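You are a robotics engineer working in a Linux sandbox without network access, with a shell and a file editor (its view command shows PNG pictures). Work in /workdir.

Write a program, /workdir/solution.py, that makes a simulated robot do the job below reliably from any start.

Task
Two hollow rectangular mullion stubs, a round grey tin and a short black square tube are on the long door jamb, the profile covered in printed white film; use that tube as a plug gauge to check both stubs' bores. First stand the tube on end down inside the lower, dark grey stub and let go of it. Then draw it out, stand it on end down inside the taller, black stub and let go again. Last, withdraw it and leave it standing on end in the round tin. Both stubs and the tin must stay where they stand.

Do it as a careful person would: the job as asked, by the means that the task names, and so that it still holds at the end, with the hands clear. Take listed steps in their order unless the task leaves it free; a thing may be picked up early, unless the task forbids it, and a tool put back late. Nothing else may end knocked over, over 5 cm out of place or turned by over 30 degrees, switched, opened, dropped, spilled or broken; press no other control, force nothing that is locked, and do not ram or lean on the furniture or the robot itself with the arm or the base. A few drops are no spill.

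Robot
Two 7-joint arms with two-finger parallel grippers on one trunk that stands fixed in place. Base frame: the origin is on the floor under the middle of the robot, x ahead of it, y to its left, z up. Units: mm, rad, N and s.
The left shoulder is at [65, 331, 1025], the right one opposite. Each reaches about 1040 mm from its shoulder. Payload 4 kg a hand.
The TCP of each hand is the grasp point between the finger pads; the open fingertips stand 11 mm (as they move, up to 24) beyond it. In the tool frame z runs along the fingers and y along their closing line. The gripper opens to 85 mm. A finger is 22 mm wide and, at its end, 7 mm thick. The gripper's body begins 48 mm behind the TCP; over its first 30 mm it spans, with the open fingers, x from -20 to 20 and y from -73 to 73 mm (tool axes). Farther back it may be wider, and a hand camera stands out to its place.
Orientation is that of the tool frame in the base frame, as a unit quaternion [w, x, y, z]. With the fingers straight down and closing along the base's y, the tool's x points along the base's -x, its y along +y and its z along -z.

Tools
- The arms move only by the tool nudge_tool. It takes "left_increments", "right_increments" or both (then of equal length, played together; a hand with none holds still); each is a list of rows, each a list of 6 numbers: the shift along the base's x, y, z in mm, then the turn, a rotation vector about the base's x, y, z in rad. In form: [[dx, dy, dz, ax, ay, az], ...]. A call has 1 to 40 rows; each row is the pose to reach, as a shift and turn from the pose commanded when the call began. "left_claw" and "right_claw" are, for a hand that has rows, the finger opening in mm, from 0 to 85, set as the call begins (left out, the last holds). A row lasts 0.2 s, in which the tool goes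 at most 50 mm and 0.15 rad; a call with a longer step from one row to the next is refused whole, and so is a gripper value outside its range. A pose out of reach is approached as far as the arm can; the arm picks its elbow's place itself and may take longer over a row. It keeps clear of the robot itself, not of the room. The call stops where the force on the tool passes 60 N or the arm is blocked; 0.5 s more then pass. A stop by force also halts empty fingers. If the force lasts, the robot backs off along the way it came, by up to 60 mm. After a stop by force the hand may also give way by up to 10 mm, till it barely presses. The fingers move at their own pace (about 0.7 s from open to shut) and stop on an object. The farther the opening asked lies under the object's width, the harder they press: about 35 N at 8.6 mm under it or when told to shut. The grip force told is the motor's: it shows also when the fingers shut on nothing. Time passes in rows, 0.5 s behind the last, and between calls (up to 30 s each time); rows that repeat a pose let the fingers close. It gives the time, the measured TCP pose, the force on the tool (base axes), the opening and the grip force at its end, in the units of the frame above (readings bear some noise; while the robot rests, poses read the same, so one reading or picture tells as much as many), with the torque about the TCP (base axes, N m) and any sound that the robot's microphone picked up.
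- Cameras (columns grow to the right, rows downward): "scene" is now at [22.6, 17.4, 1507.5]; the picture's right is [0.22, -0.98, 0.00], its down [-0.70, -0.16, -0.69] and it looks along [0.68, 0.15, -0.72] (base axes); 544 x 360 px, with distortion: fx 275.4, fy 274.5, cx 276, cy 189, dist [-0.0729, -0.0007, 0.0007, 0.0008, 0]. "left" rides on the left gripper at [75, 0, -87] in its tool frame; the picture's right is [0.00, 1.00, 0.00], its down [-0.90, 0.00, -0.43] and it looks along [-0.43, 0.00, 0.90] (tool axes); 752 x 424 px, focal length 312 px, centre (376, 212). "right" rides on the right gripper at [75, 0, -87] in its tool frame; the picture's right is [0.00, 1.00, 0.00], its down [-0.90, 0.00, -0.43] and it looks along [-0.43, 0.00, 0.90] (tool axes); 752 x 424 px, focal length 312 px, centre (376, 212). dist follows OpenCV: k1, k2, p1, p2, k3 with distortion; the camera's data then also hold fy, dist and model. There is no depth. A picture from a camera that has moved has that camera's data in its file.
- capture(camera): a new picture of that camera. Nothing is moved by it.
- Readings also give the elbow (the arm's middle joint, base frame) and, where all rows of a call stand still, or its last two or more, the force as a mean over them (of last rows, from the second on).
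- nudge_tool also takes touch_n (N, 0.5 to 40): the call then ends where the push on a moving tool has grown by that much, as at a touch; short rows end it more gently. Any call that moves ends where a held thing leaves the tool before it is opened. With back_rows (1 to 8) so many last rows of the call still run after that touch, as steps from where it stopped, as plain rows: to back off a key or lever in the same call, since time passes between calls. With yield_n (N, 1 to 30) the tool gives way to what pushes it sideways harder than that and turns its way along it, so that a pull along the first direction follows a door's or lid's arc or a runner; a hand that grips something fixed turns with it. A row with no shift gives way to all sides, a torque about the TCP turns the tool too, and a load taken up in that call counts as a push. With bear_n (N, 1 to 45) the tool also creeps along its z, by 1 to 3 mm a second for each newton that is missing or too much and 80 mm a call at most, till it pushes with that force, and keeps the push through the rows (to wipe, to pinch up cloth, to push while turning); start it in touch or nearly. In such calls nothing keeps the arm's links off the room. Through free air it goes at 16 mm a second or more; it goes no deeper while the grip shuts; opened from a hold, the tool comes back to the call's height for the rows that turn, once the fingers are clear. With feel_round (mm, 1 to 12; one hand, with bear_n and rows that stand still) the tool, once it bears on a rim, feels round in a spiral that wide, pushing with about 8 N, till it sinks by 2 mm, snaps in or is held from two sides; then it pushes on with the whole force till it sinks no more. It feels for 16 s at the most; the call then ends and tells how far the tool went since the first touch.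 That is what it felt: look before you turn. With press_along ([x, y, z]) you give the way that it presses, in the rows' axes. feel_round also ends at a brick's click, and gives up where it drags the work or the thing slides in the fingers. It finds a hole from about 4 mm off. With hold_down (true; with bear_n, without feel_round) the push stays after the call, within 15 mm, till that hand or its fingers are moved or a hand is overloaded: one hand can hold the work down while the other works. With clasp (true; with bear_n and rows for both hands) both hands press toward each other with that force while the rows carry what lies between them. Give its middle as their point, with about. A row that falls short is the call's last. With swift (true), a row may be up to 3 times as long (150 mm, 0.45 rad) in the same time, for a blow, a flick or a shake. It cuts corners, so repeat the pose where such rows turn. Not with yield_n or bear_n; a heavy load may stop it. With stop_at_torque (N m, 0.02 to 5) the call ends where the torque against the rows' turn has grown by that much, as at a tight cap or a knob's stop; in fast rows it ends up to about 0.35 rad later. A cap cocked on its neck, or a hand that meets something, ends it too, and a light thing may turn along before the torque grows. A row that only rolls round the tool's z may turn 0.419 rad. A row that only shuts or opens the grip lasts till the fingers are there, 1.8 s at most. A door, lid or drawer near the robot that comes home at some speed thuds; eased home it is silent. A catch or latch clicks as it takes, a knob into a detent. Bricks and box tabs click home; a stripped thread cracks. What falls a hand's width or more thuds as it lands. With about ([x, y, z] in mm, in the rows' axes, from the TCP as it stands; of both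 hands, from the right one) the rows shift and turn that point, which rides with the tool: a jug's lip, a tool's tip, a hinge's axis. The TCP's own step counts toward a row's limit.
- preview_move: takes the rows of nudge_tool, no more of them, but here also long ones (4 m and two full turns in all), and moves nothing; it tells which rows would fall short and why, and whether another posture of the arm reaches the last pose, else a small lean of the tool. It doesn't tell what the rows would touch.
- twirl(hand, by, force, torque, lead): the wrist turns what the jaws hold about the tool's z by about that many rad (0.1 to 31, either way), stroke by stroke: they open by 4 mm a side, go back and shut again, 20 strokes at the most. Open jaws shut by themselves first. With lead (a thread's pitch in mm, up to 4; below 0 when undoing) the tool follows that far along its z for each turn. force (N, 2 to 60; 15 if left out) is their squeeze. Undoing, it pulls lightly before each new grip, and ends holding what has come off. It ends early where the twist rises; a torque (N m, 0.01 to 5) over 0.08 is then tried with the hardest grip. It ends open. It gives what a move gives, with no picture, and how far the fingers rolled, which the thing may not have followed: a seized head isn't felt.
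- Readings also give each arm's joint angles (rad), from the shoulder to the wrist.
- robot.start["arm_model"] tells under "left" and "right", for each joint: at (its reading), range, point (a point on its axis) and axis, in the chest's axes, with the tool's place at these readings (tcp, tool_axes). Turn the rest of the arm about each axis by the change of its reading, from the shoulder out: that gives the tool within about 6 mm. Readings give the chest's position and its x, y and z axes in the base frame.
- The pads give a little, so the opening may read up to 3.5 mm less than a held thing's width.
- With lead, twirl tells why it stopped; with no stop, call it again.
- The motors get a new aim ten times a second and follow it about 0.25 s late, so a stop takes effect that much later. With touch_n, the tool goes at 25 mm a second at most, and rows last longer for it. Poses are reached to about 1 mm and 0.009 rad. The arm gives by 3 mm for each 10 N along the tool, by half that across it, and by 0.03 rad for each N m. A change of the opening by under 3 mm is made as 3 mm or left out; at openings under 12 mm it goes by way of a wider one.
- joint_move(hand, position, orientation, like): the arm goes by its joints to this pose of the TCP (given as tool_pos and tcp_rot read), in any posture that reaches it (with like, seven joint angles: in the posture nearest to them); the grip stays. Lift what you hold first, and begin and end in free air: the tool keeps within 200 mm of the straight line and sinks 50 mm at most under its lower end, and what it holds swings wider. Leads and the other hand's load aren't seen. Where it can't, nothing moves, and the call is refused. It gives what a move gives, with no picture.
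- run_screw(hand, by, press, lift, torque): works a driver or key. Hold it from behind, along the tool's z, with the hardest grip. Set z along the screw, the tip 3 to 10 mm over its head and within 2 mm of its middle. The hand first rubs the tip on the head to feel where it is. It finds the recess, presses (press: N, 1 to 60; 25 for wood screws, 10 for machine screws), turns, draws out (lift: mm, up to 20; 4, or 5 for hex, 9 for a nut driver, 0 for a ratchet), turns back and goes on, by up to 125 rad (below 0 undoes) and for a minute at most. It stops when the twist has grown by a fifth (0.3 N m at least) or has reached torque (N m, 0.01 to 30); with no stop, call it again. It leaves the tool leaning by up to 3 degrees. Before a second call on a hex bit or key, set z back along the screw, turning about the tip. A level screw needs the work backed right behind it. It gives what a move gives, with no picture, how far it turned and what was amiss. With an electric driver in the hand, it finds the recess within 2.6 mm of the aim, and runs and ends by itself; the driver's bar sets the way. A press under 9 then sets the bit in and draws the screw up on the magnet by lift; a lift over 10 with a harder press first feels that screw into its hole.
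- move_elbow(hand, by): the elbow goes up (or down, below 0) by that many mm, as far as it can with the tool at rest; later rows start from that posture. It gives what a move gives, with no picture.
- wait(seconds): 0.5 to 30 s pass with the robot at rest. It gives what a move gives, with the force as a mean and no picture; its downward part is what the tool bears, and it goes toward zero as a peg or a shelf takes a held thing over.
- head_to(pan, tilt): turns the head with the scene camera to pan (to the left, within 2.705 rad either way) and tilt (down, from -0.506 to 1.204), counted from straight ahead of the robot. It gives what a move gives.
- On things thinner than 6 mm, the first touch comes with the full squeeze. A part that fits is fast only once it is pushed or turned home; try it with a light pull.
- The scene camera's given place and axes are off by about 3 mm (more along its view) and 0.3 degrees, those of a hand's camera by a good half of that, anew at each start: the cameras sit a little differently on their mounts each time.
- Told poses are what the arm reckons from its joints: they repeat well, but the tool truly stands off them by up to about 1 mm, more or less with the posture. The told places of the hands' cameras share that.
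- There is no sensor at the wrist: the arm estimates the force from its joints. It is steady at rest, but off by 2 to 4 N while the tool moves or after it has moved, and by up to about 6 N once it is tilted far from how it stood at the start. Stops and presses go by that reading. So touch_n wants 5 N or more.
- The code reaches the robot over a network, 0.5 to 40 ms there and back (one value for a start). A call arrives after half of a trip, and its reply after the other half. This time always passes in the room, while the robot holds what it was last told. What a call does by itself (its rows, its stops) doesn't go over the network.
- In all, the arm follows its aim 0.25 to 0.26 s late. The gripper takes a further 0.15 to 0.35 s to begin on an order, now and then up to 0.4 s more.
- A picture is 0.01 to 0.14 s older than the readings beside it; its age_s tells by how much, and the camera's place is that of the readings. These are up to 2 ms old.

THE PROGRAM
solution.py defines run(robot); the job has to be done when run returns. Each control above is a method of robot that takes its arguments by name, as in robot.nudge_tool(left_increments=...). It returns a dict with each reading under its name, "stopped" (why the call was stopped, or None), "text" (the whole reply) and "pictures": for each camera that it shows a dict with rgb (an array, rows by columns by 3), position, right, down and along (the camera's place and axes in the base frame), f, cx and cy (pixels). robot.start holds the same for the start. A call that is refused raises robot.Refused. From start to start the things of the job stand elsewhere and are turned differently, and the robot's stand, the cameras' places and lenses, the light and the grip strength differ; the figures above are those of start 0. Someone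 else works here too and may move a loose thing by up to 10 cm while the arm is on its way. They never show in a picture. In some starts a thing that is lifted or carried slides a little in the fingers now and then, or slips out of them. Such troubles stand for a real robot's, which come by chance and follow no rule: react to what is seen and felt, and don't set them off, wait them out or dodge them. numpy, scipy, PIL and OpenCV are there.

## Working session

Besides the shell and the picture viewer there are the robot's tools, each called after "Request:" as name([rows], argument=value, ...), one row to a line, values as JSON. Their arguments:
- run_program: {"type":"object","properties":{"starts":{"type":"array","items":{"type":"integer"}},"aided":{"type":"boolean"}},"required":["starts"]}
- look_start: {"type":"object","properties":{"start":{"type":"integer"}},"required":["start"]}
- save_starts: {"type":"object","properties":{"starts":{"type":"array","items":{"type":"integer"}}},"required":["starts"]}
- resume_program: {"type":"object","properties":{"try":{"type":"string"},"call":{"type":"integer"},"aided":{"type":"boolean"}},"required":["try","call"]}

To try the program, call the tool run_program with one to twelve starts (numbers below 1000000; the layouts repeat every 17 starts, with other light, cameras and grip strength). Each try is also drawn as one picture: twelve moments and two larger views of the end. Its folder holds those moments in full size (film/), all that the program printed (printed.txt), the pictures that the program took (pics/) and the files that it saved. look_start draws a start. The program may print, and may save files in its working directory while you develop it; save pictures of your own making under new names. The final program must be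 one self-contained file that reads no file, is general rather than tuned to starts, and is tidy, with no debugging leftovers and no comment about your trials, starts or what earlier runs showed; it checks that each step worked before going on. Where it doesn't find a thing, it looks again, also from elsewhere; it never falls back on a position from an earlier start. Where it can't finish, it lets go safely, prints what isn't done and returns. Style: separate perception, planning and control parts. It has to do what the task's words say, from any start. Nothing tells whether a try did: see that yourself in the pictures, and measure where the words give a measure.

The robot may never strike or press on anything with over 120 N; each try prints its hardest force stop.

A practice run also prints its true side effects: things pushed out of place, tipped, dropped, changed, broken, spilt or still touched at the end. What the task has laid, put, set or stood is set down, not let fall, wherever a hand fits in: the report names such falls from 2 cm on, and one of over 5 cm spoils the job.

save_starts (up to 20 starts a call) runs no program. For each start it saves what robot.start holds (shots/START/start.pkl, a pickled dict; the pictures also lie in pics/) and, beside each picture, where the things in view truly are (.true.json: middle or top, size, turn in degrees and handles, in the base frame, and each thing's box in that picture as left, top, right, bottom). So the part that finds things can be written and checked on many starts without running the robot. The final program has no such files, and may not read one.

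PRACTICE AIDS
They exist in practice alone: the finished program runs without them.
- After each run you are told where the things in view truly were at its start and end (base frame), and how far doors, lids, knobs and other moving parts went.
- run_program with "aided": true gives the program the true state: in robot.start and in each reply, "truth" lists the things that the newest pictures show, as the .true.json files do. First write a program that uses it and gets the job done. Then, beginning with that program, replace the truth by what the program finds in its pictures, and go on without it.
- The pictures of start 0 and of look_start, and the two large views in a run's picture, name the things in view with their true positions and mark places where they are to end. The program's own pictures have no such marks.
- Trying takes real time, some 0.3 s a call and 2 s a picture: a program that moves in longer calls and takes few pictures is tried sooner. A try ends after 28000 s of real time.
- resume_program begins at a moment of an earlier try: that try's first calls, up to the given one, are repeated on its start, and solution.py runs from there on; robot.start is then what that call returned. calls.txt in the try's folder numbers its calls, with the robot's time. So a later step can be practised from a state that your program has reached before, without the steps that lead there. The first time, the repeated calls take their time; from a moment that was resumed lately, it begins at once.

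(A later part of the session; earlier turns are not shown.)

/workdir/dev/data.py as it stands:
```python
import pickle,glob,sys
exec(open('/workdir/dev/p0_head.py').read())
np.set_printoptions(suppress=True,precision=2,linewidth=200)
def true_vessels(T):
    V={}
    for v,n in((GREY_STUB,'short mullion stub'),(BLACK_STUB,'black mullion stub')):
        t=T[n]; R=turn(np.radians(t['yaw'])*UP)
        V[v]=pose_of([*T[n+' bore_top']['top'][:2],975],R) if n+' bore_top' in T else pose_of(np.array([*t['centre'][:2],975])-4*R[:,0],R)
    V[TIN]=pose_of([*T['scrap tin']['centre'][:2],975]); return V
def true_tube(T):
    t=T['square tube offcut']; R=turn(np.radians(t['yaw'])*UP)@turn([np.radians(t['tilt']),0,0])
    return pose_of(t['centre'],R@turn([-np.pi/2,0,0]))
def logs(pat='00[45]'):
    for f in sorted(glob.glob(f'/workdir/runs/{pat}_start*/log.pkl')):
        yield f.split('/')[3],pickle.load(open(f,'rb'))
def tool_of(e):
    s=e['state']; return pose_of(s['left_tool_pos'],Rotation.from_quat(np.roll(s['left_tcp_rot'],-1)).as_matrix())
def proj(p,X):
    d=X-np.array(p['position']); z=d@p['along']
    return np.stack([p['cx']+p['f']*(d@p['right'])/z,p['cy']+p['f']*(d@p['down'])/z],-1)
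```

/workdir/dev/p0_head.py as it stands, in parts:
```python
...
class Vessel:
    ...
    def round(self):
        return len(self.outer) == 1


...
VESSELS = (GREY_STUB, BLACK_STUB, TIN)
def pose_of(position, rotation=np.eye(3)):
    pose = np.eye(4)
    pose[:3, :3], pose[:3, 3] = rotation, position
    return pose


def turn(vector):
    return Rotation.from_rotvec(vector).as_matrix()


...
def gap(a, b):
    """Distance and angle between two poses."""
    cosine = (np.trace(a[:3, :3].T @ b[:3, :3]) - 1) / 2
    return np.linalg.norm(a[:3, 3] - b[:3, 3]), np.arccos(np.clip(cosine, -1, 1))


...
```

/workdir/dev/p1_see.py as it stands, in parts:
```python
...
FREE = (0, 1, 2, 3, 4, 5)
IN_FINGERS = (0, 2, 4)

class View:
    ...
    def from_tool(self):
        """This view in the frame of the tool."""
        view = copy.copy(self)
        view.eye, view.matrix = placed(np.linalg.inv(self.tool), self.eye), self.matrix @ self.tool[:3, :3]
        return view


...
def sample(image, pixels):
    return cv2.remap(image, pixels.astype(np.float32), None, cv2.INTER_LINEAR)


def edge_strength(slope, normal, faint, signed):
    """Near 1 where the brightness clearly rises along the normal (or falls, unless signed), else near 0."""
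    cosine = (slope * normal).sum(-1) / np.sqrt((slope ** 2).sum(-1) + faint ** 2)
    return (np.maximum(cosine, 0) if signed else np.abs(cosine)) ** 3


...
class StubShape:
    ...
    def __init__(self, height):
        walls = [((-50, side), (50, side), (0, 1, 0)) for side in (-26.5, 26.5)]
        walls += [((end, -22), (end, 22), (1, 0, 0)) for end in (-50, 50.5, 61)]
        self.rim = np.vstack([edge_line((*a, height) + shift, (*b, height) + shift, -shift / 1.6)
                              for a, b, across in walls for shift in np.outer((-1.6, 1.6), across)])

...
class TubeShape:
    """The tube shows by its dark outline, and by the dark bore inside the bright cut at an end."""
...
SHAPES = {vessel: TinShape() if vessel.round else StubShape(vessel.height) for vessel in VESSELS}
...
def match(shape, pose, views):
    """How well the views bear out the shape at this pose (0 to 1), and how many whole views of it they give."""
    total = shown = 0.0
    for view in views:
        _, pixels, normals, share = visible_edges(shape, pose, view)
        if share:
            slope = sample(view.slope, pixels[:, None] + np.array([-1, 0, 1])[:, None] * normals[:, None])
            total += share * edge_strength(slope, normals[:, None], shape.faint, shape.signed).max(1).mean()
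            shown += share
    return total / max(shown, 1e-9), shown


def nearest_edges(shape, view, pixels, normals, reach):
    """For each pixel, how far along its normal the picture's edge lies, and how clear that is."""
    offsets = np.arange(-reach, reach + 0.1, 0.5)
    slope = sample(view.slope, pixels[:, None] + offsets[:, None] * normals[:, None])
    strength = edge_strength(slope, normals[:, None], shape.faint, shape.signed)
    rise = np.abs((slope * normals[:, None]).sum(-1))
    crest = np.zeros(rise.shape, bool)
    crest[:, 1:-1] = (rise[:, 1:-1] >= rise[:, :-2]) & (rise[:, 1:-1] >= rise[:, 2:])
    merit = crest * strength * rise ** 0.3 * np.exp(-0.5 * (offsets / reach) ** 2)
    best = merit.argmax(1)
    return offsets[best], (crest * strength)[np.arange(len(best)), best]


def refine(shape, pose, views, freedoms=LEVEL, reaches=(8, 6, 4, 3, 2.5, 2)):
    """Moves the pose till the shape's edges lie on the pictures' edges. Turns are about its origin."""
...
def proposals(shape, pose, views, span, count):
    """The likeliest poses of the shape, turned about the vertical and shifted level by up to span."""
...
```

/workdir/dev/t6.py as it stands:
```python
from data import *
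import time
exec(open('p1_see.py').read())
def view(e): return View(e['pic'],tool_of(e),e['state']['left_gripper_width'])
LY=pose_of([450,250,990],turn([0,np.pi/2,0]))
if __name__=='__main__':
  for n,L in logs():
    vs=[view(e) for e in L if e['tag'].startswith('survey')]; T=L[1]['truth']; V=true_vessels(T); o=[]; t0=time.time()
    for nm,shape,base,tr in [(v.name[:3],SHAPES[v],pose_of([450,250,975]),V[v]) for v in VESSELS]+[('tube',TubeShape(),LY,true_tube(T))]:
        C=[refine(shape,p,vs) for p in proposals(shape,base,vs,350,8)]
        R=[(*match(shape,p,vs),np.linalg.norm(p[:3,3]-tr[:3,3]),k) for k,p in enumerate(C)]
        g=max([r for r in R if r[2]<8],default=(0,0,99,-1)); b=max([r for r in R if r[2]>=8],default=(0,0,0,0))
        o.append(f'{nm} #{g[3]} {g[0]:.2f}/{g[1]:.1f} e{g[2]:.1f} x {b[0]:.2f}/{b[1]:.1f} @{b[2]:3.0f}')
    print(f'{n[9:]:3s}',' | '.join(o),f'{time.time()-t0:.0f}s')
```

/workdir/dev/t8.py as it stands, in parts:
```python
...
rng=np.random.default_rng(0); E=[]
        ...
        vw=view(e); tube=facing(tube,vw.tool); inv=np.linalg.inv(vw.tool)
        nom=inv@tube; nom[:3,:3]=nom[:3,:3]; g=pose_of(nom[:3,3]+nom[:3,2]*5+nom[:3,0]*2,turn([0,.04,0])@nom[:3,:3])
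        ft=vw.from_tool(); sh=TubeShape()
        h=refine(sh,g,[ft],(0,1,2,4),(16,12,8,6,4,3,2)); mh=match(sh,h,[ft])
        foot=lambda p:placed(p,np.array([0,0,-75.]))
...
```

```bash
cd /workdir/dev && python3 - <<'E'
s=open('p1_see.py').read()
s=s.replace("for side in (-26.5, 26.5)]","for side in (-25.7, 25.7)]").replace("for end in (-50, 50.5, 61)]","for end in (-49.8, 49.8, 59)]")
s=s.replace("-shift / 1.6)","-shift)").replace("np.outer((-1.6, 1.6), across)","np.outer((-1.4, 1.4), across)")
s=s.replace('''    slope = sample(view.slope, pixels[:, None] + offsets[:, None] * normals[:, None])
    strength = edge_strength(slope, normals[:, None], shape.faint, shape.signed)
    rise = np.abs((slope * normals[:, None]).sum(-1))
    crest = np.zeros(rise.shape, bool)
    crest[:, 1:-1] = (rise[:, 1:-1] >= rise[:, :-2]) & (rise[:, 1:-1] >= rise[:, 2:])
''','''    across = pixels[:, None] + offsets[:, None] * normals[:, None]
    slope = sample(view.slope, across)
    strength = edge_strength(slope, normals[:, None], shape.faint, shape.signed)
    rise = np.abs((slope * normals[:, None]).sum(-1))
    plain = rise * np.exp(sample(view.light, across))   # on a log scale, edges lie toward the dark
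    crest = np.zeros(rise.shape, bool)
    crest[:, 1:-1] = (plain[:, 1:-1] >= plain[:, :-2]) & (plain[:, 1:-1] >= plain[:, 2:])
''')
s+='''def tube_in_hand(expected, views):
    """The held tube's pose in the tool frame. It may have slid or pivoted between the pads."""
    views, shape = [view.from_tool() for view in views], TubeShape()
    fits = []
    for slide, pivot in itertools.product((0, -6, -12), (0, -0.07, 0.07, -0.15, 0.15)):
        guess = pose_of(slide * expected[:3, 2], turn([0, pivot, 0])) @ expected
        fit = refine(shape, guess, views, IN_FINGERS, (14, 10, 7, 5, 3, 2))
        shift, angle = gap(fit, expected)
        fits.append((match(shape, fit, views)[0] - shift / 200 - angle / 2, fit))
    return max(fits, key=lambda fit: fit[0])[1]


'''
s=s.replace("IN_FINGERS = (0, 2, 4)","IN_FINGERS = (0, 1, 2, 4)")
open('p1_see.py','w').write(s)
t=open('t8.py').read()
t=t.replace("g=pose_of(nom[:3,3]+nom[:3,2]*5+nom[:3,0]*2,turn([0,.04,0])@nom[:3,:3])","g=pose_of(nom[:3,2]*rng.choice([0,7])+nom[:3,0]*rng.normal(0,2),turn([0,rng.choice([0,0,.09,-.09]),0]))@nom")
t=t.replace("h=refine(sh,g,[ft],(0,1,2,4),(16,12,8,6,4,3,2))","h=tube_in_hand(g,[vw,view(e2)])")
open('t8.py','w').write(t)
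E
python3 t8.py | cut -c1-150
```

```text
104 sight1 gre held [0.9  0.56] err [-1.8  0.   0.8] pitch 0.2 | lvl [0.29 0.29] [-2.3 -0. ] | z 0.29 [-1.5  0.   0.8] rel [ 0.3 -0. ]
104 sight2 bla held [0.7  0.52] err [-2.  -0.3 -0.3] pitch 0.2 | lvl [0.54 0.51] [-2.1  0.3] | z 0.54 [-1.9  0.3  1.3] rel [0.1 0.6]
104 sight3 tin held [0.76 0.53] err [-1.6  0.2 -0.4] pitch 0.4 | lvl [0.64 0.74] [ 0.4 -1.1] | z 0.62 [ 1.1 -0.3  3.5] rel [ 2.7 -0.5]
20  sight2 gre held [0.88 0.6 ] err [-6.7  2.1 -0.1] pitch 0.9 | lvl [0.19 0.35] [0.5 2.8] | z 0.19 [1.1 2.6 0.6] rel [7.7 0.4]
20  sight3 bla held [0.65 0.51] err [-4.7  0.3 -4.1] pitch 0.3 | lvl [0.45 0.52] [-4.2  0.4] | z 0.44 [-4.4  0.3 -1.8] rel [0.3 0. ]
20  sight4 tin held [0.77 0.53] err [-2.9  0.9 -3. ] pitch 0.4 | lvl [0.6  0.74] [-0.6  0.2] | z 0.59 [-0.3  0.2  1. ] rel [ 2.6 -0.7]
205 sight1 gre held [0.75 0.76] err [ 1.2  0.2 -2.1] pitch 1.5 | lvl [0.6  0.65] [ 3.5 -0.5] | z 0.6 [ 2.4 -0.8 -1.2] rel [ 1.2 -1. ]
205 sight2 bla held [0.67 0.52] err [ 0.8  0.4 -2.3] pitch 0.5 | lvl [0.43 0.53] [1.2 1.2] | z 0.42 [ 1.   1.3 -1.2] rel [0.2 0.9]
205 sight3 tin held [0.78 0.52] err [ 0.3  0.7 -0.9] pitch 0.1 | lvl [0.55 0.69] [2.1 1.8] | z 0.56 [ 1.8  1.9 -1.3] rel [1.5 1.1]
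21  sight2 gre held [0.68 0.57] err [-0.7  0.1 -1.7] pitch 1.2 | lvl [0.73 0.65] [ 2.7 -0.8] | z 0.73 [ 2.7 -0.7  0. ] rel [ 3.4 -0.8]
21  sight3 bla held [0.72 0.52] err [-0.7 -0.1  1.4] pitch 0.5 | lvl [0.55 0.5 ] [-0.6  0. ] | z 0.54 [-0.5  0.1  0.9] rel [0.2 0.2]
21  sight4 tin held [0.65 0.52] err [ 0.3 -0.1  2.3] pitch 0.3 | lvl [0.64 0.69] [ 0.6 -1.3] | z 0.63 [ 0.4 -1.5 -1.1] rel [ 0.1 -1.5]
28  sight2 gre held [0.89 0.54] err [ 1.1 -1.7 -0.8] pitch 1.1 | lvl [0.27 0.51] [ 1.1 -0.8] | z 0.27 [ 0.7 -0.7 -0.7] rel [-0.4  1. ]
28  sight3 bla held [0.81 0.53] err [ 0.4 -0.9 -0.9] pitch 0.1 | lvl [0.44 0.65] [ 3.  -0.6] | z 0.44 [ 2.9 -0.5 -0.9] rel [2.5 0.3]
28  sight4 tin held [0.85 0.55] err [ 0.4 -1.1 -0.8] pitch 0.3 | lvl [0.67 0.74] [ 2.7 -1.8] | z 0.67 [ 2.8 -1.8  0.3] rel [ 2.4 -0.8]
30  sight2 gre held [0.93 0.57] err [-1.  -0.6 -0.9] pitch 1.6 | lvl [0.26 0.31] [-0.2 -1.2] | z 0.26 [ 0.2 -1.2  0.4] rel [ 1.2 -0.6]
30  sight3 bla held [0.67 0.52] err [-0.7 -1.3 -0.4] pitch 0.4 | lvl [0.47 0.49] [-1.9 -0.6] | z 0.46 [-1.7 -0.7  0.7] rel [-1.   0.6]
30  sight4 tin held [0.88 0.52] err [-0.4 -0.6  0.8] pitch 0.6 | lvl [0.67 0.72] [-0.5 -0.1] | z 0.67 [ 0.1 -0.9  2.8] rel [ 0.5 -0.3]
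306 sight1 gre held [0.8  0.57] err [-0.3  1.8 -2.7] pitch 0.0 | lvl [0.74 0.65] [2.8 1. ] | z 0.78 [ 0.6  0.3 -2.2] rel [ 0.9 -1.5]
306 sight2 bla held [0.67 0.53] err [ 1.5  1.5 -2.2] pitch 0.3 | lvl [0.57 0.49] [1.  1.8] | z 0.57 [ 1.2  1.9 -0.9] rel [-0.4  0.4]
306 sight3 tin held [0.77 0.54] err [ 0.9  2.1 -2.7] pitch 0.1 | lvl [0.7  0.71] [1.1 1.3] | z 0.71 [ 1.   1.1 -1.3] rel [ 0.1 -0.9]
31  sight2 gre held [0.91 0.6 ] err [-2.6  2.  -3.4] pitch 0.1 | lvl [0.25 0.34] [0.6 1.6] | z 0.25 [ 0.   1.5 -0.6] rel [ 2.6 -0.5]
31  sight3 bla held [0.73 0.55] err [ 1.9  1.8 -3.5] pitch 0.6 | lvl [0.49 0.65] [3.7 1.6] | z 0.5 [ 3.7  1.6 -0.9] rel [ 1.8 -0.2]
31  sight4 tin held [0.71 0.56] err [ 1.4  1.8 -3.3] pitch 0.3 | lvl [0.61 0.75] [1.3 3. ] | z 0.61 [ 0.9  3.3 -1.6] rel [-0.6  1.5]
33  sight2 gre held [0.81 0.57] err [-2.9  0.9 -2.8] pitch 2.2 | lvl [0.71 0.66] [2.8 0.5] | z 0.72 [ 0.8 -0.1 -1.9] rel [ 3.7 -0.9]
33  sight3 bla held [0.73 0.52] err [ 0.6  0.9 -0.4] pitch 0.1 | lvl [0.52 0.51] [0.6 1.3] | z 0.52 [ 0.6  1.3 -0.4] rel [0.  0.4]
33  sight4 tin held [0.67 0.52] err [ 0.6  0.8 -0.9] pitch 0.2 | lvl [0.74 0.71] [1.1 0.1] | z 0.74 [ 1.1  0.1 -0.2] rel [ 0.5 -0.8]
407 sight2 gre held [0.79 0.57] err [-1.8  0.6 -1.6] pitch 1.2 | lvl [0.4  0.66] [ 0.4 -9.3] | z 0.39 [-0.2 -9.6 -0.6] rel [  1.6 -10.2]
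407 sight3 bla held [0.78 0.52] err [-0.1  0.4 -0.2] pitch 0.0 | lvl [0.58 0.51] [-1.1  0.3] | z 0.58 [-1.2  0.4 -1.1] rel [-1.  0.]
407 sight4 tin held [0.7  0.52] err [-0.5  0.7 -0.9] pitch 0.0 | lvl [0.76 0.71] [ 0.3 -1. ] | z 0.76 [ 0.4 -1.1  0.1] rel [ 0.9 -1.8]
rms [1.93 2.1  2.3  1.97 2.11 2.04] max [ 4.21  9.34  7.18  9.97  7.75 10.22]
```

```bash
cd /workdir/dev && cat > t10.py <<'E'
from t6 import *
from multiprocessing import Pool
def one(a):
    n,L=a; vs=[view(e) for e in L if e['tag'].startswith('survey')]; T=L[1]['truth']; V=true_vessels(T); o=[]
    for nm,shape,base,tr in [(v.name[:3],SHAPES[v],pose_of([450,250,975]),V[v]) for v in VESSELS]+[('tube',TubeShape(),LY,true_tube(T))]:
        C=[refine(shape,p,vs) for p in proposals(shape,base,vs,350,8)]; row=[]
        for C in (C,[refine(shape,p,vs,(0,1,2,5),(4,3,2)) for p in C]):
            R=[(match(shape,p,vs)[0],np.linalg.norm((p[:3,3]-tr[:3,3])[:2]),p[2,3]-tr[2,3]) for k,p in enumerate(C)]
            g=max([r for r in R if r[1]<8],default=(0,99,0)); b=max([r for r in R if r[1]>=30 and abs(r[2])<8],default=(0,0,0))
            row+=[*g,b[0]]
        o.append(row)
    return o
if __name__=='__main__':
    A=np.array(Pool(2).map(one,list(logs())))
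    for k,nm in enumerate(('grey','black','tin','tube')):
        for j in(0,4): a=A[:,k,j:j+4]; print(nm,'zfree' if j else 'level','true',np.sort(a[:,0])[[0,1,2,10]],'err',np.sort(a[:,1])[[10,-1]],'dz',a[:,2].min().round(1),a[:,2].max().round(1),'false',np.sort(a[:,3])[[10,-3,-2,-1]],'margin',np.sort(a[:,0]-a[:,3])[:3])
E
python3 t10.py
```

```text
grey level true [0.45 0.46 0.51 0.6 ] err [3.44 6.83] dz 0.0 0.0 false [0.35 0.4  0.4  0.47] margin [0.13 0.14 0.16]
grey zfree true [0.52 0.52 0.54 0.6 ] err [3.06 5.64] dz -4.7 2.3 false [0.35 0.41 0.41 0.52] margin [0.08 0.15 0.16]
black level true [0.45 0.48 0.49 0.6 ] err [2.65 6.24] dz 0.0 0.0 false [0.38 0.43 0.47 0.49] margin [0.07 0.12 0.13]
black zfree true [0.49 0.54 0.57 0.63] err [2.53 4.57] dz -4.7 2.9 false [0.37 0.46 0.51 0.51] margin [0.11 0.13 0.16]
tin level true [0.59 0.64 0.64 0.7 ] err [2.79 5.07] dz 0.0 0.0 false [0.43 0.48 0.49 0.5 ] margin [0.15 0.16 0.17]
tin zfree true [0.59 0.63 0.64 0.69] err [2.98 6.35] dz -5.4 1.3 false [0.43 0.47 0.48 0.5 ] margin [0.16 0.16 0.17]
tube level true [0.53 0.58 0.6  0.69] err [2.04 6.12] dz 0.0 0.0 false [0.41 0.49 0.49 0.5 ] margin [0.12 0.19 0.2 ]
tube zfree true [0.59 0.63 0.68 0.74] err [1.92 5.17] dz -6.6 2.1 false [0.42 0.5  0.5  0.5 ] margin [0.19 0.22 0.23]
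```

```bash
cd /workdir/dev && python3 - <<'E'
s=open('p1_see.py').read()
s=s.replace('''    """Near 1 where the brightness clearly rises along the normal (or falls, unless signed), else near 0."""''','''    """Near 1 where the brightness clearly rises along the normal; where it falls, near -1 if signed."""''')
s=s.replace("return (np.maximum(cosine, 0) if signed else np.abs(cosine)) ** 3","return (cosine if signed else np.abs(cosine)) ** 3")
s=s.replace("    strength = edge_strength(slope, normals[:, None], shape.faint, shape.signed)\n","    strength = edge_strength(slope, normals[:, None], shape.faint, shape.signed).clip(0)\n")
open('p1_see.py','w').write(s)
E
python3 t10.py | grep zfree; sed -i 's/np.array(\[-1, 0, 1\])\[:, None\] \* normals\[:, None\])/np.array([-0.5, 0.5])[:, None] * normals[:, None])/' p1_see.py; python3 t10.py | grep zfree
```

```text
grey zfree true [0.52 0.52 0.54 0.6 ] err [3.06 5.64] dz -4.7 2.3 false [0.33 0.37 0.38 0.49] margin [0.11 0.22 0.22]
black zfree true [0.49 0.54 0.57 0.63] err [2.53 4.57] dz -4.7 2.9 false [0.35 0.45 0.5  0.5 ] margin [0.12 0.14 0.17]
tin zfree true [0.59 0.63 0.64 0.69] err [2.98 6.35] dz -5.4 1.3 false [0.43 0.47 0.48 0.5 ] margin [0.16 0.16 0.17]
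tube zfree true [0.58 0.62 0.68 0.73] err [1.92 5.17] dz -6.6 2.1 false [0.42 0.49 0.5  0.5 ] margin [0.19 0.23 0.23]
grey zfree true [0.5  0.51 0.52 0.59] err [3.06 5.64] dz -4.7 2.3 false [0.3  0.32 0.35 0.41] margin [0.18 0.23 0.24]
black zfree true [0.48 0.51 0.55 0.62] err [2.53 4.57] dz -4.7 2.9 false [0.31 0.43 0.43 0.48] margin [0.12 0.17 0.19]
tin zfree true [0.55 0.58 0.58 0.64] err [2.98 6.35] dz -5.4 1.3 false [0.4  0.44 0.44 0.45] margin [0.15 0.15 0.17]
tube zfree true [0.54 0.58 0.61 0.68] err [1.92 5.17] dz -6.6 2.1 false [0.38 0.48 0.49 0.49] margin [0.18 0.21 0.22]
```

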